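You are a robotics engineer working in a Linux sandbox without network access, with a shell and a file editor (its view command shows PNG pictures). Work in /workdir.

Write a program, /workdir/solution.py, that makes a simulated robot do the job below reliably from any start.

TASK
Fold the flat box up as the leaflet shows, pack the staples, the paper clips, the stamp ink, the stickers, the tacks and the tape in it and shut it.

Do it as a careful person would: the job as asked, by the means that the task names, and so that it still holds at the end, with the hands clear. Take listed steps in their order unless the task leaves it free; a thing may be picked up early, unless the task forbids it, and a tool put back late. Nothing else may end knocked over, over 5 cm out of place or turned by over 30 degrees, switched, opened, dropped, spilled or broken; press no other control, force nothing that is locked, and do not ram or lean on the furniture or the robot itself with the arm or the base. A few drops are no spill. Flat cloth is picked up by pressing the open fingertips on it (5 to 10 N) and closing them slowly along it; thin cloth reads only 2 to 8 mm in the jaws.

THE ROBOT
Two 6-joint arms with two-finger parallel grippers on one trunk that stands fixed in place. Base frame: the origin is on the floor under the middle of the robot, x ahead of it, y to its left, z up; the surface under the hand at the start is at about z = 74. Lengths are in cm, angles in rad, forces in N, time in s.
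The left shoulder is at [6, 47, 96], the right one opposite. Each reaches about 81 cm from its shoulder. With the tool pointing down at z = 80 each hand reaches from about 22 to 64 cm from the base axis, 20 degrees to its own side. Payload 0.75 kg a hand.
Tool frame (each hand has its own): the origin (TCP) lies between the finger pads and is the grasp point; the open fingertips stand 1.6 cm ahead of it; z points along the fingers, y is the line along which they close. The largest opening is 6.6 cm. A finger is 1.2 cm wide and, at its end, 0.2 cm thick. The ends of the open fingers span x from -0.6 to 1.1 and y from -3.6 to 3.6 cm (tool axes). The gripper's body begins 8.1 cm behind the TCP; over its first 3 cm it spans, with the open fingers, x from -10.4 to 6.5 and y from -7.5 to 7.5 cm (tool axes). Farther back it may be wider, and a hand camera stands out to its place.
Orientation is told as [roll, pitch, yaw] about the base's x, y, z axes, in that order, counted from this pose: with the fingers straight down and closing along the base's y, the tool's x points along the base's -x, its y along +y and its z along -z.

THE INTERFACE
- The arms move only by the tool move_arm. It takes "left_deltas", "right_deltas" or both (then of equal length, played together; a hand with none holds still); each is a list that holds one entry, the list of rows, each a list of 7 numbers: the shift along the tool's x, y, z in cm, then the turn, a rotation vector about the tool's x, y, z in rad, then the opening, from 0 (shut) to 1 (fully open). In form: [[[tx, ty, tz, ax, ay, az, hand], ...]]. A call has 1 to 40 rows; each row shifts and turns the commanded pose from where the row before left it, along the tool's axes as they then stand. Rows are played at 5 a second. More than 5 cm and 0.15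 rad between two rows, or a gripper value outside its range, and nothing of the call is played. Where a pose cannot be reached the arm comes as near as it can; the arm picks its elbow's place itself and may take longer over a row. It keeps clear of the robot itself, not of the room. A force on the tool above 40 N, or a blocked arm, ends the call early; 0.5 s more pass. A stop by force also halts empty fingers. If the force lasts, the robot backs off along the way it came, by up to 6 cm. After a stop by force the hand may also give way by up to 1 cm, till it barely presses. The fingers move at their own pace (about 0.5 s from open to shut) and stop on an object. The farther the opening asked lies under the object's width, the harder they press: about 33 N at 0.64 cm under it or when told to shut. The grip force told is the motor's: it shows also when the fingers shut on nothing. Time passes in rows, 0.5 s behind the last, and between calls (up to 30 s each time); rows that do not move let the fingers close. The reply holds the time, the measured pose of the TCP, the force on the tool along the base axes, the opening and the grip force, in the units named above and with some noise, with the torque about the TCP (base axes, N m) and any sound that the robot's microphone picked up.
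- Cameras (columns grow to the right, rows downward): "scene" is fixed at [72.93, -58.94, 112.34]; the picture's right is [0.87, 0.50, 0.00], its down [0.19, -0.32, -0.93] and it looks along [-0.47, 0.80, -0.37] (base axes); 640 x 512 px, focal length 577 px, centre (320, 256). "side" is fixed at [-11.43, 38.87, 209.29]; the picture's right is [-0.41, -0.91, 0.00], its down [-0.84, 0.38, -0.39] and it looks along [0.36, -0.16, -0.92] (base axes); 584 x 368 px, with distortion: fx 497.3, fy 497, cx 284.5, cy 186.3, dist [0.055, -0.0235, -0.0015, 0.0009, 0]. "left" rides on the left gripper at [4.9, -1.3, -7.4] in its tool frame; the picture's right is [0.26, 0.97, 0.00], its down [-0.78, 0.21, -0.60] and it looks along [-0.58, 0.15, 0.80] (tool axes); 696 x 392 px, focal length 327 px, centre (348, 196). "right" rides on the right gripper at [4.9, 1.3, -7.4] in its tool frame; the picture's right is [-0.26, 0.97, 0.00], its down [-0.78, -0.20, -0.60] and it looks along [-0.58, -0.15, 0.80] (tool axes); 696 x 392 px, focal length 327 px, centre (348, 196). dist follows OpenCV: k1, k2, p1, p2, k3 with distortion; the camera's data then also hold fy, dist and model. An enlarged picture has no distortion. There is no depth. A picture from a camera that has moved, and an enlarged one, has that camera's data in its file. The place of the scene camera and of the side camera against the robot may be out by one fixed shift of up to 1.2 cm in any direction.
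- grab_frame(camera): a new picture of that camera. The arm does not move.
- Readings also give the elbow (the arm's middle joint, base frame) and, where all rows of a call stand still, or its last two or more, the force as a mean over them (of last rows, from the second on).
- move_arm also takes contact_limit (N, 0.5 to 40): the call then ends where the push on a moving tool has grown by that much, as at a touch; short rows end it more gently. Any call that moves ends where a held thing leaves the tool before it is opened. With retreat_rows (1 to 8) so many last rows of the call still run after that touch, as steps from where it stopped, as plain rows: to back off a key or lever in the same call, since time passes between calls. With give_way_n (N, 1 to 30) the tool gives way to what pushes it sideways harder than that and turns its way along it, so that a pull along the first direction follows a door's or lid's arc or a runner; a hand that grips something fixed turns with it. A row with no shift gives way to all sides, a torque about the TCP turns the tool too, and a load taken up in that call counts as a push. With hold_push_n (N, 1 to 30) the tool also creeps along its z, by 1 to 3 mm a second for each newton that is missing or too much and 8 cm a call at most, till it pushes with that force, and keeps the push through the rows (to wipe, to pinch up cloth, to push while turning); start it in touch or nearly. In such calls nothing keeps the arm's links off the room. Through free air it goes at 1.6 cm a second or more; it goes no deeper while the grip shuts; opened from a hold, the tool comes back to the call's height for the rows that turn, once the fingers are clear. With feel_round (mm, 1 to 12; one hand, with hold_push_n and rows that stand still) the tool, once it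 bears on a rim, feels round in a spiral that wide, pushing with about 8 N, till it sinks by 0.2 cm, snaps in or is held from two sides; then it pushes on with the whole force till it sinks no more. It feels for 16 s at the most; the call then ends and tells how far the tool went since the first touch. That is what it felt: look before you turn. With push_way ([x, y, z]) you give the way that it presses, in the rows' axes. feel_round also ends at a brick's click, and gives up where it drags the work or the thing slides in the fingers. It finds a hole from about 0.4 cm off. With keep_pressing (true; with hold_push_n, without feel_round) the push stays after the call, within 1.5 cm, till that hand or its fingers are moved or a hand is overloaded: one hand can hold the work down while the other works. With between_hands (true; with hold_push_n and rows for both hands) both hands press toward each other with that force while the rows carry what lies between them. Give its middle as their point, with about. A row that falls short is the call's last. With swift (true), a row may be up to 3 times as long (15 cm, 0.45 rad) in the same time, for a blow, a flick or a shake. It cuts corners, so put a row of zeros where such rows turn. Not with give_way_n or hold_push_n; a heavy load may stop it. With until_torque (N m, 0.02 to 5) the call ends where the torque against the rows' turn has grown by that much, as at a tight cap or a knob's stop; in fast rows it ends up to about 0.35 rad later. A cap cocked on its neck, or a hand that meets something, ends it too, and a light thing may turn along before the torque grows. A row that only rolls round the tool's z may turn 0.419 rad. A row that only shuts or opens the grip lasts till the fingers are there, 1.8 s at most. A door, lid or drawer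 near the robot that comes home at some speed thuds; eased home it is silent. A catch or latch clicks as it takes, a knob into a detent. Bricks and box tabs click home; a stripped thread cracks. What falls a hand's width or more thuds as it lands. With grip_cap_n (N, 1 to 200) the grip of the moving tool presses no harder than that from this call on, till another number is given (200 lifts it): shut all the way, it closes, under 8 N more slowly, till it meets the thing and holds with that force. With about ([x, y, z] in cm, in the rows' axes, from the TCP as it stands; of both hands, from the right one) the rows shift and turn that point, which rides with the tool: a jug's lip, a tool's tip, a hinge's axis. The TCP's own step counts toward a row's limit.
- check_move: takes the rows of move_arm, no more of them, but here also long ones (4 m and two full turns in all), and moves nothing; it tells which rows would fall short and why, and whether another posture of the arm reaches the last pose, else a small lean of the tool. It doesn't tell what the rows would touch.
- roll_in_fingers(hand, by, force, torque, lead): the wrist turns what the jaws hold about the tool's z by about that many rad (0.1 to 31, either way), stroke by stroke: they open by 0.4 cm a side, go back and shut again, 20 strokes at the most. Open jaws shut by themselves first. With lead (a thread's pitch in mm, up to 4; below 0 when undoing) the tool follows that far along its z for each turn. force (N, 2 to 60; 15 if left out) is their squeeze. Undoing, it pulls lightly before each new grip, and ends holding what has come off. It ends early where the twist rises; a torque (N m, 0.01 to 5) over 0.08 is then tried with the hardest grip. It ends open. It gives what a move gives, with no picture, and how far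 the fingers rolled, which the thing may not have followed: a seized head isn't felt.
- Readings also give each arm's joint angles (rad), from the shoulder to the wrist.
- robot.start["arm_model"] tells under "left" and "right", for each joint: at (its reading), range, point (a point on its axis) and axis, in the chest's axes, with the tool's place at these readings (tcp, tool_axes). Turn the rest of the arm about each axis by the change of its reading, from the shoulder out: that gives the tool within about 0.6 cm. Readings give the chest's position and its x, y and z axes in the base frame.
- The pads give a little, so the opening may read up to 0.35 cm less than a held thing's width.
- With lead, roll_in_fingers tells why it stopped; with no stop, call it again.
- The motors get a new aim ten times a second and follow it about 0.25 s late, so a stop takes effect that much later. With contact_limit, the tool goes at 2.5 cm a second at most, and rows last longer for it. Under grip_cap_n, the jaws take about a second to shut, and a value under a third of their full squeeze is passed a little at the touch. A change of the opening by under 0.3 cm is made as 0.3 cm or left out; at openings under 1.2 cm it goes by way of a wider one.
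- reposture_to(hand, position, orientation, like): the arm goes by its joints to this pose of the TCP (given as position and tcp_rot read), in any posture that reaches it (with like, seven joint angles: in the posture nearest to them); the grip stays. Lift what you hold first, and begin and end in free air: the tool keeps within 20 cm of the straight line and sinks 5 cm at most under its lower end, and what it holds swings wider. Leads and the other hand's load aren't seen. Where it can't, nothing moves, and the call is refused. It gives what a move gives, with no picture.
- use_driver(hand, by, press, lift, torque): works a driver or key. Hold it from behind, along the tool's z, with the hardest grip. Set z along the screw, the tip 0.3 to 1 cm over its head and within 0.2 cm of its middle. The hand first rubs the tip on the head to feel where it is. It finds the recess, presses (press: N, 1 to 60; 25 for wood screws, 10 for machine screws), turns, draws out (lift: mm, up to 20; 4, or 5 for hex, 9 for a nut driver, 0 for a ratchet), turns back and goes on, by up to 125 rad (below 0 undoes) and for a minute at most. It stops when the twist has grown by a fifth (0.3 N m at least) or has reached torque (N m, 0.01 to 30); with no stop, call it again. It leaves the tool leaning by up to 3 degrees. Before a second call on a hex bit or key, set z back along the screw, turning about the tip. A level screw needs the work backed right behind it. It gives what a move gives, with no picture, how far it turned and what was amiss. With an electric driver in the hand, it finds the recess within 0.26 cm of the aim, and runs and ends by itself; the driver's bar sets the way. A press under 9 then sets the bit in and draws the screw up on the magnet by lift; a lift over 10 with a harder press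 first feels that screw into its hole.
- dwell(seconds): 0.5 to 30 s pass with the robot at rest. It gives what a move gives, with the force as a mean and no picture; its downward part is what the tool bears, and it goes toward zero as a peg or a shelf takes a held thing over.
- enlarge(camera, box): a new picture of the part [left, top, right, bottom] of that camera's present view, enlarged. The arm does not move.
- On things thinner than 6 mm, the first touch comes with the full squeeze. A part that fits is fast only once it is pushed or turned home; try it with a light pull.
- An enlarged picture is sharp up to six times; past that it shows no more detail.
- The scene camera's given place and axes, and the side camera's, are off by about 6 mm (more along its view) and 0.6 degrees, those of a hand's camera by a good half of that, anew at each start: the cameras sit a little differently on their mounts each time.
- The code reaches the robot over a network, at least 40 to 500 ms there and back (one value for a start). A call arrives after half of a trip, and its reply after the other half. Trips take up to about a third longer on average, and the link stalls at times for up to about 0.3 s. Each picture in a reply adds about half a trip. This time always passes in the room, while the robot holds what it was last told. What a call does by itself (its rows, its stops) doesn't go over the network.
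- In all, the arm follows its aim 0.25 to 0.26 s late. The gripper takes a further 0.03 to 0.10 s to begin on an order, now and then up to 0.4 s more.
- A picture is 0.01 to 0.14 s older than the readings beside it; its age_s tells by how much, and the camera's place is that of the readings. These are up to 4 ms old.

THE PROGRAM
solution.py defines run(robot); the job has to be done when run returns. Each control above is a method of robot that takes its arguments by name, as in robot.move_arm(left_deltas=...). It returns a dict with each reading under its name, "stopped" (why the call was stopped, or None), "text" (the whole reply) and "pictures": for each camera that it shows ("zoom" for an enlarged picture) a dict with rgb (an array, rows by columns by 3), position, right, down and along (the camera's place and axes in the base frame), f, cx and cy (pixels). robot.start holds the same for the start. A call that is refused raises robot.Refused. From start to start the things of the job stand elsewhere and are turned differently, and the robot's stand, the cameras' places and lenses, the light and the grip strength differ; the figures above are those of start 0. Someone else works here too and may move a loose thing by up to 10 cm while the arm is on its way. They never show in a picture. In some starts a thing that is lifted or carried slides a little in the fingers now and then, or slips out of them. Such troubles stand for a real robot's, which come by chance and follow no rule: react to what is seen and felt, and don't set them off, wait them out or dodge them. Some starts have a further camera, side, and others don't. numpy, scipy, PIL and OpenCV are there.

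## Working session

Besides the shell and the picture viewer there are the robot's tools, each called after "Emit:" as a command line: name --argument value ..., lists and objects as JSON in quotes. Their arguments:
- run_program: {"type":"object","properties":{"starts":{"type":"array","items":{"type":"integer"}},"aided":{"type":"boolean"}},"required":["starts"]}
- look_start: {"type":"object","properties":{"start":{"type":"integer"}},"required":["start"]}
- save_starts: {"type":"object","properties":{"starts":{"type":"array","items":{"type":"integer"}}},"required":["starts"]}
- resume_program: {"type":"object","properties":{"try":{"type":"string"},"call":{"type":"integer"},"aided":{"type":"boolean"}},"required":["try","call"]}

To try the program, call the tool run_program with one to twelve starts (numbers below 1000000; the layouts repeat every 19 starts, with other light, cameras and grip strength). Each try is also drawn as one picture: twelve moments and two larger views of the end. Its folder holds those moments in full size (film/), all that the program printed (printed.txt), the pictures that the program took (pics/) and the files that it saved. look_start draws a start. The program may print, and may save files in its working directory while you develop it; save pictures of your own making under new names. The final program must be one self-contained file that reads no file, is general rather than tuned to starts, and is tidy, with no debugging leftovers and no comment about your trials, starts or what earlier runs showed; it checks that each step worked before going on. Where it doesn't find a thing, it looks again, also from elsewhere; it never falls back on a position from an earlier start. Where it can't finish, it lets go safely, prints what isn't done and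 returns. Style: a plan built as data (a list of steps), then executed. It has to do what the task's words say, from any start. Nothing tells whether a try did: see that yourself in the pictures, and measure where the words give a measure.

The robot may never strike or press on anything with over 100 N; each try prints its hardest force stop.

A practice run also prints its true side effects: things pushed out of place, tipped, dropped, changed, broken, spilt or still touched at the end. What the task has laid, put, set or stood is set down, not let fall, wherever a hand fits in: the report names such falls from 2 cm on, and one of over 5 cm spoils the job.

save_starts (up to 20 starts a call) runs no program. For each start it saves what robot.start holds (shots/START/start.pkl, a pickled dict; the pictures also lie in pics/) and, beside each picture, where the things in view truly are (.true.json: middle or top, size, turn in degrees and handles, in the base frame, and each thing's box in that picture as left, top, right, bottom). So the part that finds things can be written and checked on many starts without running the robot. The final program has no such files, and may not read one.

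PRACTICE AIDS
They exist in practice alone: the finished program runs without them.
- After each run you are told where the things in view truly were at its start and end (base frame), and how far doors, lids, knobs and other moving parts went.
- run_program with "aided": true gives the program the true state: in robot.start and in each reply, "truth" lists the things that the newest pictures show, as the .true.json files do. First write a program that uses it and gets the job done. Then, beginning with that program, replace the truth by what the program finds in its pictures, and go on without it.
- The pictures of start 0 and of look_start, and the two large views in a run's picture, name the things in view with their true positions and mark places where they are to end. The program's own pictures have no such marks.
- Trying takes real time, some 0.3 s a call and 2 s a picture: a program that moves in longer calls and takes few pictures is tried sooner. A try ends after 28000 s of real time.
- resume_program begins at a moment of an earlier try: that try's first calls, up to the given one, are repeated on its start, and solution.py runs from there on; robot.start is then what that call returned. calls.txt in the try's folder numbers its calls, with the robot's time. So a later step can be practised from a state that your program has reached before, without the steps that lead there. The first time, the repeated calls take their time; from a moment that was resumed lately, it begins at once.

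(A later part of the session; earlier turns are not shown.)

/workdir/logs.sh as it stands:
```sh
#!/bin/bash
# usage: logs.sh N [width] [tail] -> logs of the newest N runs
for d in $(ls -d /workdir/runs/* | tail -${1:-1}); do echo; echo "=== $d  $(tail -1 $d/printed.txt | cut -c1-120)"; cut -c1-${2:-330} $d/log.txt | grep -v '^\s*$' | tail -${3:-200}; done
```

```bash
cd /workdir && cat src/45_matching.py src/70_goods.py src/30_view.py
```

```text
# ---------------------------------------------------------------- finding the box in pictures

def skyline(view, edges, camera=None):
    """The points of the box that stand out against the background: their numbers, places, pixels and outward normals."""
    points, ways, normals = edges
    eye = (camera or (view.point, view.axes))[0]
    points = points + normals * np.sign(((eye - points) * normals).sum(1))[:, None] * CARD / 2
    mask, pixels = view.cover(np.split(points, CUTS), camera), view.project(points, camera)
    along = view.project(points + 0.05 * ways, camera) - pixels
    across = along[:, ::-1] * [1, -1] / (np.linalg.norm(along, axis=1)[:, None] + 1e-9)
    gaps = np.array([1.5, 3, 6, 9])[:, None, None] * across
    one, other = (view.sample(mask, pixels + k * gaps) for k in (1, -1))
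    outward = 1.0 * (other[:2].all(0) & ~one.any(0)) - (one[:2].all(0) & ~other.any(0))
    inside = np.all((pixels > 10) & (pixels < view.size - 10), 1) & view.ahead(points, camera)
    kept = np.flatnonzero((outward != 0) & inside)
    return kept, points[kept], pixels[kept], (across * outward[:, None])[kept]


def card_ends(view, pixels, normals, reach):
    """For pixels near the card's edge: whether it is found within reach along each normal, and how far out."""
    steps = np.arange(-reach - 4, reach + 4.01, 0.5)
    line = pixels[:, None] + steps[:, None] * normals[:, None]
    warmth, card = view.sample(view.warmth, line), view.sample(view.card, line)
    drop = (warmth[:, 4:-12] - warmth[:, 12:-4]) * (card[:, :-16] > 0.3) * (card[:, 16:] < -0.3)
    best, rows = drop.argmax(1), np.arange(len(pixels))
    near = best[:, None] + 7 + np.arange(-4, 5)
    weight = np.clip((warmth[:, :-2] - warmth[:, 2:])[rows[:, None], near], 0, None) ** 2 + 1e-12
    return drop[rows, best] > 0.05, (steps[near + 1] * weight).sum(1) / weight.sum(1)


def spot_blank(view, near=None):
    """The flat blank as one picture shows it, and how well it fits."""
    yaws = range(-60, 61, 4) if near is None else near.yaw + np.arange(-12, 13, 3)
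    allowed = np.linalg.norm(GRID - (SHOULDER["left"] if near is None else near.origin), axis=2) < (70 if near is None else 14)
    fit, x, y, yaw = best_fit(view.read_at(view.card, GRID), [panel[3] for panel in PANELS.values()], yaws, allowed)
    return Box(x, y, TABLE, yaw), fit


def lock_on_blank(view, box):
    """Matches the blank's rim in a hand camera's picture whose place is known only roughly."""
    change, edges = np.zeros(6), box.edges()

    def camera(x):
        return view.point + x[:3], spin(x[3:]) @ view.axes

    def misfit(x):
        return np.r_[((view.project(points, camera(x)) - pixels) * normals).sum(1), x[:3] * 0.5, x[3:] * 5]

    for reach in (30, 20, 12, 6, 4):
        _, points, pixels, normals = skyline(view, edges, camera(change))
        if len(points) < 10:
            return np.zeros((0, 3)), np.zeros((0, 2)), np.zeros((0, 2))
        found, out = card_ends(view, pixels, normals, reach)
        points, pixels, normals = points[found], (pixels + out[:, None] * normals)[found], normals[found]
        change = least_squares(misfit, change, loss="cauchy", f_scale=max(0.5, reach / 6)).x
    good = np.abs(misfit(change)[:-6]) < 0.8
    return (points[good] - box.origin) @ box.axes, pixels[good], normals[good]


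def calibrate(rig, box, matches, touches=()):
    """Finds both arms' joint offsets and camera mounts, and the blank's place, from matched rims and from touches; tells each picture's misfit."""
    arms = (rig.left, rig.right)
    start = np.r_[rig.left.offset, rig.left.mount, rig.right.offset, rig.right.mount, box.origin, box.yaw]
    spread = np.tile(np.r_[0.02, 0.015, 0.015, 0.05, 0.05, 0.05, 0.3, 0.25, 0.4, [0.006] * 3], 2)

    def gaps(x):
        blank, own = Box(*x[24:]), dict(zip(arms, x[:24].reshape(2, 2, 6)))
        return [((view.project(blank.origin + rim @ blank.axes.T, view.arm.camera(view.joints, *own[view.arm])) - pixels) * normals).sum(1)
                for view, (rim, pixels, normals) in matches]

    def heights(x):
        own = dict(zip(arms, x[:24].reshape(2, 2, 6)))
        poses = [(*forward(arm.side, joints + own[arm][0]), height) for arm, joints, height in touches]
        return np.array([point[2] + axes[2] @ [TIP_X, 0, TIP_Z] - 0.2 * abs(axes[2, 1]) - x[26] - height for point, axes, height in poses])

    if touches: log('touch before',heights(start)) #dev
    x = least_squares(lambda x: np.r_[np.concatenate(gaps(x)) * 0.3, np.repeat(heights(x), 9) * 6, x[:24] / spread, (x[26] - TABLE) * 5], start,
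                      loss="soft_l1", x_scale=np.r_[spread, 1, 1, 1, 1]).x
    if touches: log('after',heights(x),'moved',x[24:]-start[24:],'mount',x[6:9],x[18:21],'misfit',np.mean(np.abs(np.concatenate(gaps(start)))).round(2),np.mean(np.abs(np.concatenate(gaps(x)))).round(2)) #dev
    for arm, (offset, mount) in zip(arms, x[:24].reshape(2, 2, 6)):
        arm.goal, arm.offset, arm.mount = arm.goal + offset - arm.offset, offset, mount
    box.origin, box.yaw = x[24:27], x[27]
    return np.array([np.mean(np.abs(own)) for own in gaps(x)])


def rough_state(box, views, spread, wide):
    """The state in which the box covers the most card and the least table, near its last one or, if wide, farther off."""
    halves, before = [cv2.resize(view.card, view.size // 2, interpolation=cv2.INTER_AREA) for view in views], box.state
    least, most = box.bounds()
    free = np.flatnonzero(((spread > 6) | wide) & (most > least))
    free = free[free > 2]

    def score(state):
        panels = box.in_state(np.clip(state, least, most)).panels()
        covered = sum(half[view.cover(panels, shrink=2) > 0].sum() for view, half in zip(views, halves))
        return covered - np.sum(((state - before)[:3] * [2, 2, 1]) ** 2) - 0.5 * np.abs(state - before)[3:].sum()

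    def rebent(state):
        for group in [free[spread[free] > 20], *free[:, None]]:
            angles = list(product(*[np.arange(least[slot], most[slot], 10 if len(group) < 3 else 20) for slot in group]))
            trials = np.tile(state, (len(angles), 1))
            trials[:, group] = angles
            state = max([state, *trials], key=score)
        return state

    def best(starts, steps, finest):
        return max((climb(score, start, steps, finest) for start in starts), key=lambda found: found[1])[0]

    still = np.zeros(len(CREASES))
    moved = best([before, *[before + np.r_[x, y, 0, still] for x, y in product((-7, 7), repeat=2) if wide]], np.r_[2, 2, 4, still], 0.25)
    steps = np.r_[1, 1, 2, still]
    steps[free] = 8
    return np.clip(best([rebent(before), rebent(moved)], steps, 0.2), least, most)


def edge_slopes(view, points, normals, slopes, camera=None):
    """How far each point moves along its normal in the picture with each number of the box's state."""
    moved = view.project(points[:, None] + 0.01 * slopes, camera) - view.project(points, camera)[:, None]
    return np.einsum("nkp,np->nk", moved, normals) * 100


def refine_state(box, views, state, spread):
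    """Draws the box's edges onto the card's; tells the state, how well it is known, and which share of the edges fit."""
    start = state
    for reach in (9, 6, 4, 3, 3):
        guess = box.in_state(state)
        edges, slopes = guess.edges(), guess.slopes()
        known, pull, agreed, denied = np.diag(spread ** -2.0), (start - state) / spread ** 2, 0, 0
        for view in views:
            kept, points, pixels, normals = skyline(view, edges)
            if len(kept):
                found, out = card_ends(view, pixels, normals, reach)
                slope, weight = edge_slopes(view, points, normals, slopes[kept]), found * EDGE_WEIGHT / (1 + (out * 2.5 / reach) ** 2)
                known, pull = known + slope.T * weight @ slope, pull + slope.T @ (weight * out)
                inner, outer = view.sample(view.card, pixels + np.array([-4, 4])[:, None, None] * normals)
                agreed, denied = agreed + found.sum(), denied + np.sum(~found & ((inner < -0.5) | (outer > 0.5)))
        state = state + np.linalg.solve(known, pull)
    return np.clip(state, *box.bounds()), known, agreed / (agreed + denied + 5)


EDGE_WEIGHT = 0.05


# ---------------------------------------------------------------- the goods

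# Length, width and height; the span of hues; the place in the box.
GOODS = {
    "staples": ((5.0, 2.8, 1.8), (115, 170), (5.6, -2.9)),
    "paper clips": ((5.4, 3.6, 2.0), (205, 236), (-5.4, -2.5)),
    "stamp ink": ((5.6, 2.6, 2.6), (245, 285), (0.0, 3.3)),
    "stickers": ((4.0, 4.0, 1.8), (42, 60), (5.8, 2.6)),
    "tacks": ((4.2, 3.2, 2.0), (-20, 14), (-5.9, 3.0)),
    "tape": ((4.2, 4.2, 1.8), (33, 42), (0.2, -2.2)),
}


class Good:
    """One of the goods as it was seen: the middle of its foot, its yaw, and its size as it lies."""

    def __init__(self, name, place, yaw, size):
        self.name, self.place, self.yaw, self.size = name, np.array(place, float), yaw, np.array(size)

    def corners(self):
        turns = np.arange(0, 360, 22.5)
        plan = np.c_[cos(turns), sin(turns)] if self.name == "tape" else np.array([(1, 1), (-1, 1), (-1, -1), (1, -1)])
        return self.place + np.array([(*corner, z) for corner in plan / 2 for z in (0, 1)]) * self.size @ rot(Z, self.yaw).T

    def clearance(self, points):
        local = np.abs((points - self.place) @ rot(Z, self.yaw)) - self.size * [0.5, 0.5, 1]
        return local.max(-1)

    def inside(self, box):
        """Whether it lies in the box, clear of where the lid's wings and flap will come."""
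        return bool(np.all(np.abs((self.corners() - box.origin) @ box.axes) < [9.4, 7.6, 5.0]))


def floor_at(room, box, point):
    local = (point - box.origin) @ box.axes
    return TABLE + (TRAY_FLOOR if room.off_tray(point) < 0 else CARD if abs(local[0]) < 10 and -9 < local[1] < 31 else 0)


def spot_good(room, box, view, name):
    """One of the goods as a picture shows it and how well its shape fits; None where it does not show."""
    size, (low, high), _ = GOODS[name]
    hue, strength, value = cv2.split(cv2.cvtColor(view.colour, cv2.COLOR_RGB2HSV))
    hue, slack = (hue + 40) % 360 - 40, 5 * (30 < low < 60)
    painted = np.uint8((hue > low - slack) & (hue < high + slack) & (strength > 0.3) & (value > 0.22))
    if slack:
        painted &= (cv2.dilate(view.cover(box.panels()), np.ones((7, 7), np.uint8)) == 0) | (view.warmth > 0.24)
    painted = cv2.morphologyEx(painted, cv2.MORPH_OPEN, np.ones((2, 2), np.uint8))
    reach = int(0.7 * view.focal / (view.point[2] - TABLE)) * 2 + 1
    count, labels = cv2.connectedComponents(cv2.dilate(painted, cv2.getStructuringElement(cv2.MORPH_ELLIPSE, (reach, reach))))
    found = []
    for label in range(1, count):
        rows, columns = np.nonzero((labels == label) & (painted > 0))
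        outline = cv2.convexHull(np.int32(np.c_[columns, rows]))
        ground = view.on_plane(outline[:, 0], TABLE + 1.4)
        middle = (ground.min(0) + ground.max(0)) / 2
        if 6 < cv2.contourArea(np.float32(ground[:, :2])) < 60 and room.support(middle) > -10 and low < np.median(hue[rows, columns]) < high:
            found.append(fit_good(view, name, size, outline, [*middle[:2], floor_at(room, box, middle)]))
    return max(found, key=lambda item: item[1], default=None)


def fit_good(view, name, size, outline, place):
    """Lays a thing's shape over an outline in a picture: upright if that fits, else on the face that fits best."""
    outline = np.float32(outline)

    def overlap(pose, lying):
        shape = cv2.convexHull(np.float32(view.project(Good(name, [*pose[:2], place[2]], pose[2], lying).corners())))
        common = cv2.intersectConvexConvex(shape, outline)[0]
        return common / (cv2.contourArea(shape) + cv2.contourArea(outline) - common)

    faces = [size] if name == "tape" else [size, (size[0], size[2], size[1]), (size[1], size[2], size[0])]
    fits = [(*climb(lambda pose: overlap(pose, lying), [*place[:2], yaw], [0.5, 0.5, 15], 0.1), lying)
            for lying in faces for yaw in (0, 45, 90, 135)]
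    pose, fit, lying = max(fits, key=lambda item: item[1] + 0.06 * (item[2] is size))
    return Good(name, [*pose[:2], place[2]], pose[2], lying), fit


def grasp(place, yaw, lean, opening):
    """The pose that holds a thing standing at a place, leaning along it."""
    axes = rot(Z, yaw) @ rot(Y, lean) @ DOWN
    return (*by_tip(place + Z * (0.5 + 0.7 * abs(sin(lean))) + 0.4 * abs(sin(lean)) * axes[:, 2] * [1, 1, 0], axes), opening)


def takings(rig, arm, good, others, leans, turns=(0, 180)):
    """The ways in which an arm can take a thing, the best first: (worth, pose, turn, lean, width)."""
    found = []
    for turn, lean in product(range(0, 360, 45) if good.name == "tape" else turns, leans):
        width = good.size[1 if turn % 180 == 0 else 0]
        for spare in (2.4, 1.4):
            pose = grasp(good.place, good.yaw + turn, lean, min(width + spare, SPAN))
            hand = hull(pose)
            free = min([other.clearance(hand).min() for other in others] + [rig.room.clearance(hand, False).min(), 1])
            reach = leeway(arm.side, *pose[:2])
            if free > -0.3 and reach > 0 and arm.posture_for([backed(pose, 6), pose]) is not None:
                found.append((min(reach, 3) + 4 * free + spare - abs(lean) / 12 - width + good.size[1] - arm.effort([pose]) / 2, pose, turn, lean, width))
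    return sorted(found, key=lambda item: -item[0])


def free_slot(box, good, others):
    """The place in the box nearest to a thing's own at which it and the fingers are clear of what is in there."""
    wanted, half = np.array(GOODS[good.name][2]), good.size[:2] / 2
    around = np.array(list(product((-1, -0.5, 0, 0.5, 1), repeat=2)))
    outline = np.r_[np.c_[around * (half + 0.1), np.ones(25)], [(0, k * (half[1] + 0.9), 1) for k in (1, -1)]]
    slots = [slot for slot in wanted + np.array(list(product(np.arange(-12, 12.1, 0.5), np.arange(-7, 7.1, 0.5))))
             if np.all(np.abs(slot - [0, 0.2]) + half < [8.4, 5.2])]
    slots.sort(key=lambda slot: np.linalg.norm(slot - wanted))
    return box.at(*next((slot for slot in slots if all(other.clearance(box.at(outline + [*slot, 0])).min() > 0 for other in others)), wanted), CARD)


def packing(rig, box, good, others):
    """The poses in which the left hand takes a thing and sets it in the box, and its width; None if it is out of reach."""
    slot = free_slot(box, good, others)
    square = good.size[0] == good.size[1]
    for worth, pose, _, lean, width in takings(rig, rig.left, good, others, (0, 10, -10, 20, -20), range(0, 360, 90 if square else 180)):
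        putting = rig.left.easiest([[grasp(slot, box.yaw + turn, lean, width)] for turn in (0, 180)])
        if rig.left.posture_for([backed(putting[0], 9), *putting]) is not None:
            return pose, putting[0], width
    return None


def handing(rig, box, good, others):
    """The poses in which the right hand brings a thing within the left one's reach, and its width."""
    room = rig.room
    spots = np.array([(x, y, TABLE) for x in np.arange(20, 50, 1.5) for y in np.arange(-16, 26, 1.5)])
    off = room.off_tray(spots)
    spots[off < 0, 2] += TRAY_FLOOR
    edges = box.edges()[0]
    free = np.minimum.reduce([np.abs(off) - 3.6, room.support(spots) - 1, np.linalg.norm(spots[:, None, :2] - edges[:, :2], axis=2).min(1) - 7,
                              np.abs((spots - box.origin) @ box.axes)[:, :2].max(1) - 15, *[other.clearance(spots) - 4 for other in others]])
    spots, free = spots[free > 0], free[free > 0]

    def margin(side, yaw, lean):
        pose = grasp(np.zeros(3), yaw, lean, SPAN)
        return np.minimum(leeway(side, spots + pose[0], pose[1]), room.clearance(spots[:, None] + hull(pose), False).min(1))

    found = []
    for worth, pose, turn, lean, width in takings(rig, rig.right, good, others, (0, 15, -15, 30, -30, 45, -45), (0, 90, 180, 270)):
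        for yaw in range(0, 360, 45):
            left = np.max([margin("left", yaw - turn + k, tilt) - abs(tilt) / 15 for k in (0, 180) for tilt in (0, 20, -20)], 0)
            least = np.minimum(left, margin("right", yaw, lean))
            score = worth + 2 * np.minimum(least, 3) + np.minimum(free, 1.5) - 20 * (least < 0.3)
            if len(spots):
                found.append((score.max(), pose, grasp(spots[score.argmax()], yaw, lean, width), width))
    for _, pose, putting, width in sorted(found, key=lambda item: -item[0]):
        if rig.right.posture_for([backed(putting, 6), putting]) is not None:
            return pose, putting, width
    raise Trouble("neither hand can bring the thing to the box")


def take(arm, pose, width):
    arm.move(pose, step=1.5)
    arm.grip(0, grip_cap_n=20)
    if abs(arm.reading("opening") + 0.1 - width) > 0.45:
        arm.grip(pose[2])
        raise Trouble("the thing is not between the fingers as it was seen")
    arm.carrying = True
    arm.rise(pose[0][2] + 3)


def put(arm, pose, width, floor):
    arm.begin([pose], None, floor)
    arm.move((pose[0] + Z, pose[1]))
    if arm.reading("opening") < width - 0.8:
        raise Trouble("the thing has slipped out of the fingers")
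    arm.settle()
    arm.move(pose[:2], step=0.4)
    arm.carrying = False
    arm.grip(width + 0.9)
    arm.move(backed(pose[:2], 4))


# ---------------------------------------------------------------- pictures

GRID = np.dstack(np.meshgrid(np.arange(-10.0, 100.0), np.arange(-80.0, 100.0), [TABLE], indexing="ij"))


def ramp(values, low, high):
    return np.clip((values - low) / (high - low), 0, 1)


class View:
    """A picture, its colours told against the white of the table, and the camera that took it."""

    def __init__(self, picture, white=None):
        self.point = np.array(picture["position"], float)
        u, _, v = np.linalg.svd(np.column_stack([picture[k] for k in ("right", "down", "along")]))
        self.axes = u @ v
        self.focal, self.centre = picture["f"], np.array([picture["cx"], picture["cy"]], float) - 0.5
        smooth = cv2.GaussianBlur(np.asarray(picture["rgb"], np.float32), (0, 0), 0.8)
        self.size = np.array(smooth.shape[1::-1])
        self.white = self.palest(smooth) if white is None else white
        self.colour = smooth / self.white
        self.light = self.colour.mean(2)
        self.warmth = (self.colour[..., 0] - self.colour[..., 2]) / (3 * self.light + 0.03)
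        warm = ramp(self.warmth, 0.065, 0.1) * ramp(self.light, 0.25, 0.35) * (self.warmth < 0.25)
        # 1 where a pixel shows card, -1 where it shows something pale, 0 where it is too dark or too gaudy to tell.
        self.card = warm - ramp(-self.warmth, -0.065, -0.03) * ramp(self.light, 0.45, 0.55)

    @staticmethod
    def palest(image):
        pixels = image[::3, ::3].reshape(-1, 3)
        total = pixels.sum(1)
        bright = pixels[total > 0.75 * np.percentile(total, 95)]
        warmth = (bright[:, 0] - bright[:, 2]) / bright.sum(1)
        return np.median(bright[warmth < np.percentile(warmth, 30) + 0.04], 0)

    def project(self, points, camera=None):
        point, axes = camera or (self.point, self.axes)
        local = (points - point) @ axes
        return local[..., :2] / np.maximum(local[..., 2:], 0.5) * self.focal + self.centre

    def ahead(self, points, camera=None):
        point, axes = camera or (self.point, self.axes)
        return (points - point) @ axes[:, 2] > 1.5

    def sample(self, image, pixels):
        return cv2.remap(image, np.float32(pixels), None, cv2.INTER_LINEAR)

    def read_at(self, image, points):
        """What a picture shows at a sheet of points in the room."""
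        return self.sample(image, np.where(self.ahead(points)[..., None], self.project(points), -9))

    def on_plane(self, pixels, height):
        rays = np.c_[(pixels - self.centre) / self.focal, np.ones(len(pixels))] @ self.axes.T
        return self.point + rays * (height - self.point[2]) / np.minimum(rays[:, 2:], -0.01)

    def cover(self, shapes, camera=None, shrink=1):
        """The pixels that convex shapes cover, in a picture shrunk so many times."""
        mask = np.zeros(self.size[::-1] // shrink, np.uint8)
        for shape in shapes:
            shape = shape[self.ahead(shape, camera)]
            if len(shape) > 2:
                pixels = np.int32(((self.project(shape, camera) + 0.5) / shrink - 0.5) * 8)
                cv2.fillConvexPoly(mask, cv2.convexHull(pixels), 1, shift=3)
        return mask


def best_fit(evidence, shapes, yaws, allowed=True):
    """Where on the table's grid, and how turned, flat shapes cover the most of the evidence and border on the least."""
    best = (-np.inf,)
    for yaw in yaws:
        inside = np.zeros((91, 91), np.uint8)
        for shape in shapes:
            corners = np.array(shape) @ rot(Z, yaw)[:2, :2].T + 45
            cv2.fillPoly(inside, [np.int32(corners[:, ::-1] * 16)], 1, shift=4)
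        pattern = 2.0 * inside - cv2.dilate(inside, np.ones((9, 9), np.uint8))
        score = cv2.filter2D(evidence, -1, pattern / np.abs(pattern).sum(), borderType=cv2.BORDER_CONSTANT) * allowed
        cell = np.unravel_index(score.argmax(), score.shape)
        best = max(best, (score[cell], *GRID[cell][:2], yaw))
    return best
```

```bash
cd /workdir && ls runs | tr '\n' ' '; echo; grep -l "click" runs/*/log.txt runs/*/printed.txt 2>/dev/null | tr '\n' ' '; ls *.py; ./logs.sh 1 250 | head -70
```

```text
002_start13 003_start11 004_start11 005_start11 006_start2 007_start13 008_start11 009_start13 010_start11 011_start11 012_start11 013_start11 014_start11 015_start11 016_start11 017_start11 018_start11 019_start11 020_start11 021_start11 022_start11 023_start11 024_start11 025_start11 026_start11 027_start11 028_start11 029_start11 030_start11 031_start11 032_start11 033_start11 034_start11 035_start11 036_start11 037_start11 038_start11 039_start11 040_start11 041_start11 042_start11 043_start11 044_start5 045_start7 046_start11 047_start11 048_start11 049_start11 050_start11 051_start11 052_start11 053_start11 054_start11 055_start11 056_start11 057_start11 058_start11 059_start11 060_start11 061_start11 062_start11 063_start11 064_start11 065_start11 066_start11 067_start11 068_start11 069_start11 070_start11 071_start11 072_start11 073_start11 074_start11 075_start11 076_start11 077_start11 078_start11 079_start11 080_start11 081_start11 082_start11 083_start11 084_start11 085_start11 086_start11 087_start14 087_start17 087_start7 087_start9 088_start13 089_start11 089_start14 090_start11 090_start13 090_start14 091_start11 091_start14 092_start11 093_start11 094_start11 095_start11 095_start13 095_start14 096_start13 097_start13 098_start13 
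runs/074_start11/log.txt runs/092_start11/log.txt runs/098_start13/log.txt dev.py
dev_old.py
ed.py
exp.py
exp_fold.py
kit.py
model.py
solution.py
tools.py
vis0.py

=== /workdir/runs/098_start13  
 @351 ..
#355 front wall/0 41.2,51.9,10 FW=0(-0) WT=0(5) IW=22(18) 
  slide [41.21 51.92 10.05] -> [44. 20. -2.] margin -inf -> 1.3
.
#366 front wall/0 44.1,19.8,-2 FW=0(0) WT=0(5) IW=22(18) 
   under -19.0,0.5 F=-3,2 o=0.0  IW=18 WT=5 RBE=86 LBE=86 RS=90 LS=88 
   half -16.2,6.7 F=-1,-4 o=0.0  IW=32 WT=14 LFE=80 FW=20 
   up -6.7,10.1 F=-0,1 o=0.0  LFE=88 FW=83 RS=85 ...
#388 front wall/1 44.2,20.0,-2 FW=42(43) WT=5(7) IW=20(20) LFE=71(85)  @388 
#388 roll inner wall/0 44.2,20.0,-2 FW=42(43) WT=5(7) IW=20(20) LFE=71(85) 
   up -11.3,5.8 F=-5,2 o=3.4  WT=7 IW=20 FW=78 
   roll -9.2,6.1 F=-9,4 o=3.3  LFE=100 WT=13 IW=25 FW=91 
   roll -8.6,6.0 F=-11,4 o=3.3  LFE=126 IW=29 FW=96 RS=80 
   roll -7.7,5.8 F=-10,5 o=3.4  LFE=149 WT=19 FW=103 LS=71 
   roll -7.0,5.2 F=-10,11 o=3.7  LFE=152 WT=34 FW=106 IW=33 LS=68 
   roll -6.5,4.6 F=-8,13 o=4.0  LFE=156 WT=42 FW=110 LS=64 
   roll -6.3,4.2 F=-3,15 o=4.0  WT=51 LS=58 
   down -6.7,4.3 F=0,3 o=3.1  RFE=172 LFE=172 WT=90 IW=28 RS=59 
   2.2 -6.8,4.2 F=10,16 o=2.5  WT=96 IW=22 
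   0.9 -9.0,4.3 F=5,24 o=1.4 db=0.3,-0.8,0 WT=134 FW=92 IW=12 RS=73 LFE=169 LS=68 
   pinched -9.2,4.3 F=2,25 o=1.3 db=0.3,-0.8,0 RFE=169 WT=142 IW=6 <<#420 stopped in row 1 (left hand): the force on the tool passed its limit at 45 N >> 
  !! TROUBLE the left hand was stopped on its way
..
#428 roll inner wall/1 44.0,20.9,-1 FW=61(63) WT=35(83) IW=70(17) LFE=71(113) RFE=78(105) 
  slide [43.96 20.95 -1.06] -> [43.5 20.   1. ] margin 0.6 -> 1.0
  !! TROUBLE the left hand missed the card
..
#439 roll inner wall/2 46.5,20.4,1 FW=59(60) WT=38(78) IW=66(15) LFE=71(102) RFE=78(102) 
  slide [46.49 20.38  0.89] -> [43.5 20.   1. ] margin -inf -> 1.0
<<#441 stopped in row 3 (left hand): the force on the tool passed its limit at 42 N >> 
  !! TROUBLE the left hand was stopped on its way
[0.87 1.43].
#449 roll inner wall/3 53.4,24.8,16 err=0.6,-1.7,0.1 FW=84(66) WT=38(82) IW=66(16) LFE=85(102) RFE=88(102)  @449 
#449 click inner wall's/0 53.4,24.8,16 err=0.6,-1.7,0.1 FW=84(66) LFE=85(102) RFE=88(102) 
  slide [53.41 24.78 16.44] -> [45.25 29.   15.  ] margin -inf -> 4.0
<<#456 stopped in row 2 (left hand): the force on the tool passed its limit at 50 N >> 
  !! TROUBLE the left hand was stopped on its way
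.[0.81 0.31][0.83 0.22][0.88 0.12]
#469 click inner wall's/1 45.6,29.0,15 LFE=85(102) RFE=88(102) <<#471 stopped in row 4 (left hand): the force on the tool passed its limit at 46 N >> 
  !! TROUBLE the left hand was stopped on its way
[0.88 0.38][0.88 0.34].[0.94 0.12]
#483 click inner wall's/2 46.0,30.7,16 LFE=85(102) RFE=88(102) <<#485 stopped in row 4 (left hand): the force on the tool passed its limit at 56 N >> 
  !! TROUBLE the left hand was stopped on its way
..
#493 click inner wall's/3 45.2,31.5,14 RFE=88(99) <<#495 stopped in row 4 (left hand): the force on the tool passed its limit at 55 N >> 
  !! TROUBLE the left hand was stopped on its way
[0.84 0.51].[0.87 0.25][0.92 0.14]
#507 click inner wall's/4 46.1,33.3,16 LFE=85(97) RFE=88(98) 
FAILED click the inner wall's tabs home the left hand was stopped on its way
t 1146.6
```

```bash
cd /workdir && for r in 072 073 074 092; do echo "=== $r"; cut -c1-260 runs/${r}_start11/log.txt | grep -v '^\s*$' | tail -32; done; ls runs/074_start11 runs/092_start11; sed -n 1,200p exp_fold.py | cut -c1-200 | head -150
```

```text
=== 072
=== 073
#236 right above t=492 r tip=[-5.55 -8.16  6.27] miss=[-0.1  0.  -0. ] F=[ 2  4 -2] o=0.00/26 box=37.7,24.8,-2,0 WT=70 IW=109 FW=90 LS=90 RS=90 LBE=85 RBE=84
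       [89.8, 69.7, 108.7]
#237 left down t=493 l tip=[ 6.84 -8.24  1.9 ] miss=[-0.2  0.1 -0.1] F=[0 0 1] o=2.04/0 box=37.7,24.8,-2,0 
       [89.8, 69.7, 108.7]
#238 right press t=495 r tip=[-5.58 -8.33  5.95] miss=[-0.1 -0.1  0.2] F=[-2 -2 16] o=0.00/26 box=37.7,24.8,-2,0 WT=69
       [90.5, 68.8, 109.5]
#240 grip 4 t=498 l tip=[ 6.8  -8.16  1.78] miss=[-0.2  0.2 -0.2] F=[ 1 -1  4] o=0.89/11 box=37.7,24.8,-2,0 WT=70 IW=110
       [90.4, 69.8, 110.3]
#242 grip 7 t=500 l tip=[ 6.8  -8.16  1.78] miss=[-0.2  0.2 -0.2] F=[1 0 4] o=0.89/11 box=37.8,24.8,-2,0 
       [90.4, 70.0, 110.1]
#244 grip 12 t=503 l tip=[ 6.84 -8.19  1.78] miss=[-0.2  0.2 -0.2] F=[0 0 4] o=0.89/11 box=37.8,24.8,-2,0 
       [90.3, 70.2, 109.8]
#246 grip 20 t=506 l tip=[ 6.88 -8.17  1.78] miss=[-0.1  0.2 -0.2] F=[-1  0  6] o=0.85/19 box=37.8,24.8,-2,0 WT=71
       [90.2, 70.7, 109.4]
#248 grip 200 t=508 l tip=[ 6.88 -8.17  1.78] miss=[-0.1  0.2 -0.2] F=[-1  0  4] o=0.81/33 box=37.8,24.8,-2,0 IW=109
       [90.1, 70.8, 109.3]
#249 open t=509 l tip=[ 6.72 -8.05  1.73] miss=[-0.3  0.3 -0.3] F=[-2  2  1] o=2.04/0 box=37.8,24.8,-2,0 WT=70
       [89.8, 69.7, 108.7]
#249 right t=509 r tip=[-5.63 -8.38  5.78] miss=[-0.1 -0.2  0.1] F=[-1 -1 15] o=0.00/26 box=37.8,24.8,-2,0 
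       [89.8, 69.7, 108.7]
=== 074
#238 low pinch t=502 l tip=[-0.14 -8.32  0.62] miss=[-0.1  0.  -0.2] F=[-1  1  4] o=0.81/33 box=37.7,24.7,-2,0 FW=90 IW=103 WT=77 RS=89 LS=89 RBE=84 LBE=85
       [89.7, 77.1, 103.3] 
   ## 239: heard: click, click
#239 lean in t=504 l tip=[ 0.17 -8.37  1.58] miss=[ 0.1 -0.   0.8] F=[-1 -1  8] o=1.04/33 box=37.9,24.8,-1,3 IW=101 WT=80 BW=3 >>heard: click, click
       [90.5, 79.6, 100.8] 
#240 lean out t=506 l tip=[ 0.16 -8.32  0.77] miss=[ 0.2  0.  -0. ] F=[-2  2  0] o=0.81/33 box=38.0,24.6,-2,11 BW=-2
       [89.7, 79.5, 100.9] 
#242 open t=510 l tip=[ 0.18 -8.29  0.86] miss=[0.2 0.1 0.1] F=[ 1 -2 -1] o=3.03/0 box=37.9,24.7,-1,0 IW=100 BW=-0
       [89.6, 79.4, 99.6] ['stopped', 'text', 't', 'truth', 'pictures']
#244 high pinch t=512 l tip=[ 0.13 -8.34  3.64] miss=[0.1 0.  0.1] F=[ 1 -1  2] o=0.85/34 box=37.9,24.8,-1,0 IW=101
       [89.7, 79.3, 101.1] 
#246 push t=515 l tip=[ 0.2  -8.28  3.61] miss=[0.2 0.1 0.2] F=[ 2 -2 21] o=0.85/33 box=38.0,24.8,-1,0 
       [90.3, 79.3, 101.1] 
#248 lifted t=518 l tip=[ 0.27 -8.25 13.9 ] miss=[ 0.3  0.1 -0.1] F=[ 0  0 -2] o=0.85/33 box=38.1,24.8,-1,1 BW=-2
       [89.7, 79.0, 101.4] 
#249 tilted t=520 l tip=[ 0.1  -8.45 13.71] miss=[ 0.1 -0.1 -0.3] F=[-2  4  0] o=0.85/33 box=38.1,25.2,-2,34 
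       [89.7, 78.9, 101.5] 
=== 092
 @311 [0.96 0.13][0.96 0.10]
#315 t=630 roll the front wall over the ears /0 box=38.6,28.5,-14 err=0.1,-0.1,0.3 FW=0(-0) IW=22(15) 
  slide [ 38.63  28.49 -14.08] -> [38.25 22.   -4.  ] margin -inf -> 1.9
[0.96 0.15][0.97 0.11]
#328 t=649 roll the front wall over the ears /0 box=38.4,21.8,-4 err=0.0,-0.1,0.1 FW=0(-0) IW=20(15) 
   rolled r tip=[-5.3 -7.2  4.4] F=[ 0  0 12] o=3.89 db=[-0.   0.1],0 LFE=88 WT=33 IW=71 FW=82 LBE=85 RBE=80 LS=82 
   pinched l tip=[ 7.  -8.2  2.4] F=[-1  1  0] o=2.96 db=[-0.2 -0.9],8 RFE=90 FW=90 IW=128 RS=87 WT=24 LS=87 [0.85 0.41w][0.80 0.31w][0.80 0.14w]
#355 t=708 roll the front wall over the ears /1 box=38.7,18.4,-3 err=-0.2,-2.7,0.3 FW=80(52) IW=90(77)  @355 
#355 t=708 click the inner wall's tabs home /0 box=38.7,18.4,-3 err=-0.2,-2.7,0.3 FW=80(52) 
  !! TROUBLE the left hand missed the card
[0.84 0.94w][0.65 0.37w][0.72 0.27w][0.62 0.35w][0.77 0.34w][0.84 0.34w]
  !! TROUBLE the box is not seen clearly
[0.85 0.93w][0.77 0.21w][0.69 0.24w][0.86 0.48w][0.76 0.32w][0.71 0.58w]
  !! TROUBLE the box is not seen clearly
[0.82 0.26w][0.84 0.84w][0.67 0.18w][0.85 0.46w][0.68 0.31w][0.74 0.64w]
  !! TROUBLE the box is not seen clearly
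[0.82 0.29w][0.81 0.56w][0.70 0.21w][0.87 0.35][0.67 0.29w][0.72 0.61w]
  !! TROUBLE the box is not seen clearly
FAILED click the inner wall's tabs home the box is not seen clearly
t 835.7
runs/074_start11:
calls.txt
film
film.png
log.txt
pics
printed.txt
solution.py
states.pkl
strain.txt

runs/092_start11:
calls.txt
film
film.png
log.txt
pics
printed.txt
solution.py
states.pkl
def angle_of(box,name):
    return box.bend[name]+(box.bend['wall top'] if name=='inner wall' else 0)
def raise_flap(rig,box,name,flap,to):
    L=rig.left
    for i in range(5):
        a=angle_of(box,name)
        if a>17: break
        ok=prise(L,flap,a); say(f'prise {name} {ok}',L,box); sync(rig)
    ok=bend_over(L,flap,angle_of(box,name),to); say(f'bend {name} {ok}',L,box); sync(rig)
def run(robot):
    rig,box=resume(robot,'018',70); L=rig.left; robot=rig.robot; sync(rig); L.adrift=False
    slide_box(L,box,-1,38,24,0); say('slid',L,box); sync(rig)
    raise_flap(rig,box,'right side',Flap(box,(10.15,0),(1,0),5.35),136)
    for s,t in ((-1,-1),(1,-1),(1,1),(-1,1)):
        ok=turn_ear(L,box,s,t); say(f'ear {ok}',L,box); sync(rig)
    raise_flap(rig,box,'inner wall',Flap(box,(0,-14.05),(0,-1),5.15,knuckle=0.6),170)
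    rig.picture('scene')cut: runs/072_start11/log.txt: No such file or directory
```

```bash
cd /workdir && for r in 066 067 068 069 070 071 072; do echo "=== $r"; ls runs/${r}_start11 | tr '\n' ' '; echo; cut -c1-200 runs/${r}_start11/printed.txt | grep -v '^\s*$' | grep -v '^ *\[' | tail -16; done; cat runs/074_start11/strain.txt | head
```

```text
=== 066
calls.txt film film.png log.txt pics printed.txt solution.py states.pkl strain.txt 
=== 067
calls.txt film film.png log.txt pics printed.txt solution.py states.pkl strain.txt 
=== 068
calls.txt film film.png log.txt pics printed.txt solution.py states.pkl strain.txt 
=== 069
calls.txt film film.png log.txt pics printed.txt solution.py states.pkl strain.txt 
=== 070
calls.txt film film.png log.txt pics printed.txt solution.py states.pkl strain.txt 
  File "<frozen runpy>", line 203, in _run_module_as_main
  File "<frozen runpy>", line 88, in _run_code
  File "solution.py", line 897, in run
    L.move(box.place(by_tip((2,-3,9),rot(X,-25)@frame(-Z,X)))); handzoom(L,box.at(5.6,-8,0.3),4); say('== look',L,box)
                                                                                                  ~~~^^^^^^^^^^^^^^^^^
  File "solution.py", line 790, in say
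    if isinstance(D,Dev): D.mark(); n=f'#{D.n} '
                          ~~~~~~^^
  File "solution.py", line 831, in mark
    s.states[s.n]=pickle.dumps(dict(arms={a.side:{k:v for k,v in a.__dict__.items() if k!='rig'} for a in (rig.left,rig.right)},cam=rig.hand_camera,
                  ~~~~~~~~~~~~^^^^^^^^^^^^^^^^^^^^^^^^^^^^^^^^^^^^^^^^^^^^^^^^^^^^^^^^^^^^^^^^^^^^^^^^^^^^^^^^^^^^^^^^^^^^^^^^^^^^^^^^^^^^^^^^^^^^^^
        keep={k:(v.__dict__ if isinstance(v,Box) else v) for k,v in s.keep.items()},truth=TRUTH))
        ^^^^^^^^^^^^^^^^^^^^^^^^^^^^^^^^^^^^^^^^^^^^^^^^^^^^^^^^^^^^^^^^^^^^^^^^^^^^^^^^^^^^^^^^^
_pickle.PicklingError: Can't pickle <class '<run_path>.View'>: import of module '<run_path>' failed
=== 071
calls.txt film film.png printed.txt solution.py 
Traceback (most recent call last):
  File "solution.py", line 893, in run
    L.begin([pose],SPAN,box.origin[2]+10); L.move(pose); v=L.picture()
    ~~~~~~~^^^^^^^^^^^^^^^^^^^^^^^^^^^^^^
  File "solution.py", line 255, in begin
    raise Trouble(f"the {self.side} hand cannot work at {np.round(poses[0][0])}")
<run_path>.Trouble: the left hand cannot work at [52. 15. 81.]
=== 072
calls.txt film film.png pics printed.txt slot.png solution.py strain.txt 
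1 0 1.096 0.696 1.248 -2.667 -0.668 0.84 1.0926495676641086 0.658147321115841 1.2242610004992667 -2.6807468552734215 -0.6712237133809799 0.8602513034319613 0.0 0.1 -1.6 0.02 0.01 0.04
1 0 0.438 -0.281 2.077 -0.021 1.318 0.452 0.4354769897200941 -0.29572731548217923 2.0818428710471633 -0.014907994740160456 1.3151571798434911 0.45350516898934196 2.3 1.3 0.1 -0.01 -0.05 -0.04
-1 0 0.798 0.627 1.702 -0.07 0.812 0.728 0.7967621862062507 0.6179113106337205 1.7147705749470123 -0.06976482004196094 0.7897461958658212 0.7249084558799219 0.0 0.7 0.0 0.02 0.04 -0.06
-1 0 0.798 0.627 1.707 -0.07 0.796 0.712 0.7941321641312116 0.6197669319200955 1.713932407925548 -0.06753191853099731 0.7825942703676108 0.7026112410929405 -0.4 -0.2 1.0 0.04 0.02 0.02
-1 0 0.798 0.63 1.707 -0.07 0.798 0.712 0.7941321641312116 0.6197669319200955 1.713932407925548 -0.06753191853099731 0.7825942703676108 0.7026112410929405 -1.4 0.9 2.0 -0.03 -0.18 0.04
-1 0 0.798 0.63 1.707 -0.07 0.798 0.712 0.7941321641312116 0.6197669319200955 1.713932407925548 -0.06753191853099731 0.7825942703676108 0.7026112410929405 -1.0 0.6 3.7 -0.05 -0.06 0.02
-1 0 0.719 0.552 1.841 0.194 0.616 0.433 0.7046002673159153 0.5394588259030612 1.8496031065203944 0.2195658089314601 0.5914993536161649 0.40482500965293444 -0.9 -0.8 8.5 1.8 -0.15 0.27
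-1 0 0.86 0.716 1.545 -0.23 1.025 0.871 0.8635291878716747 0.708005064573304 1.5388130787184493 -0.23284592424105965 1.0170423944908649 0.8755926188478595 -2.0 2.4 0.5 -0.12 0.04 -0.03
-1 0 0.792 0.628 1.7 -0.073 0.801 0.719 0.7841321641312117 0.5941258820741765 1.713932407925548 -0.06153194206462533 0.7825942718798854 0.7026112742815247 2.2 -2.0 -1.1 -0.03 0.02 -0.02
-1 0 0.791 0.627 1.702 -0.066 0.801 0.712 0.7841321641312117 0.5941258820741765 1.713932407925548 -0.06153194206462533 0.7825942718798854 0.7026112742815247 1.0 -1.9 -1.3 0.02 -0.01 0.01
```

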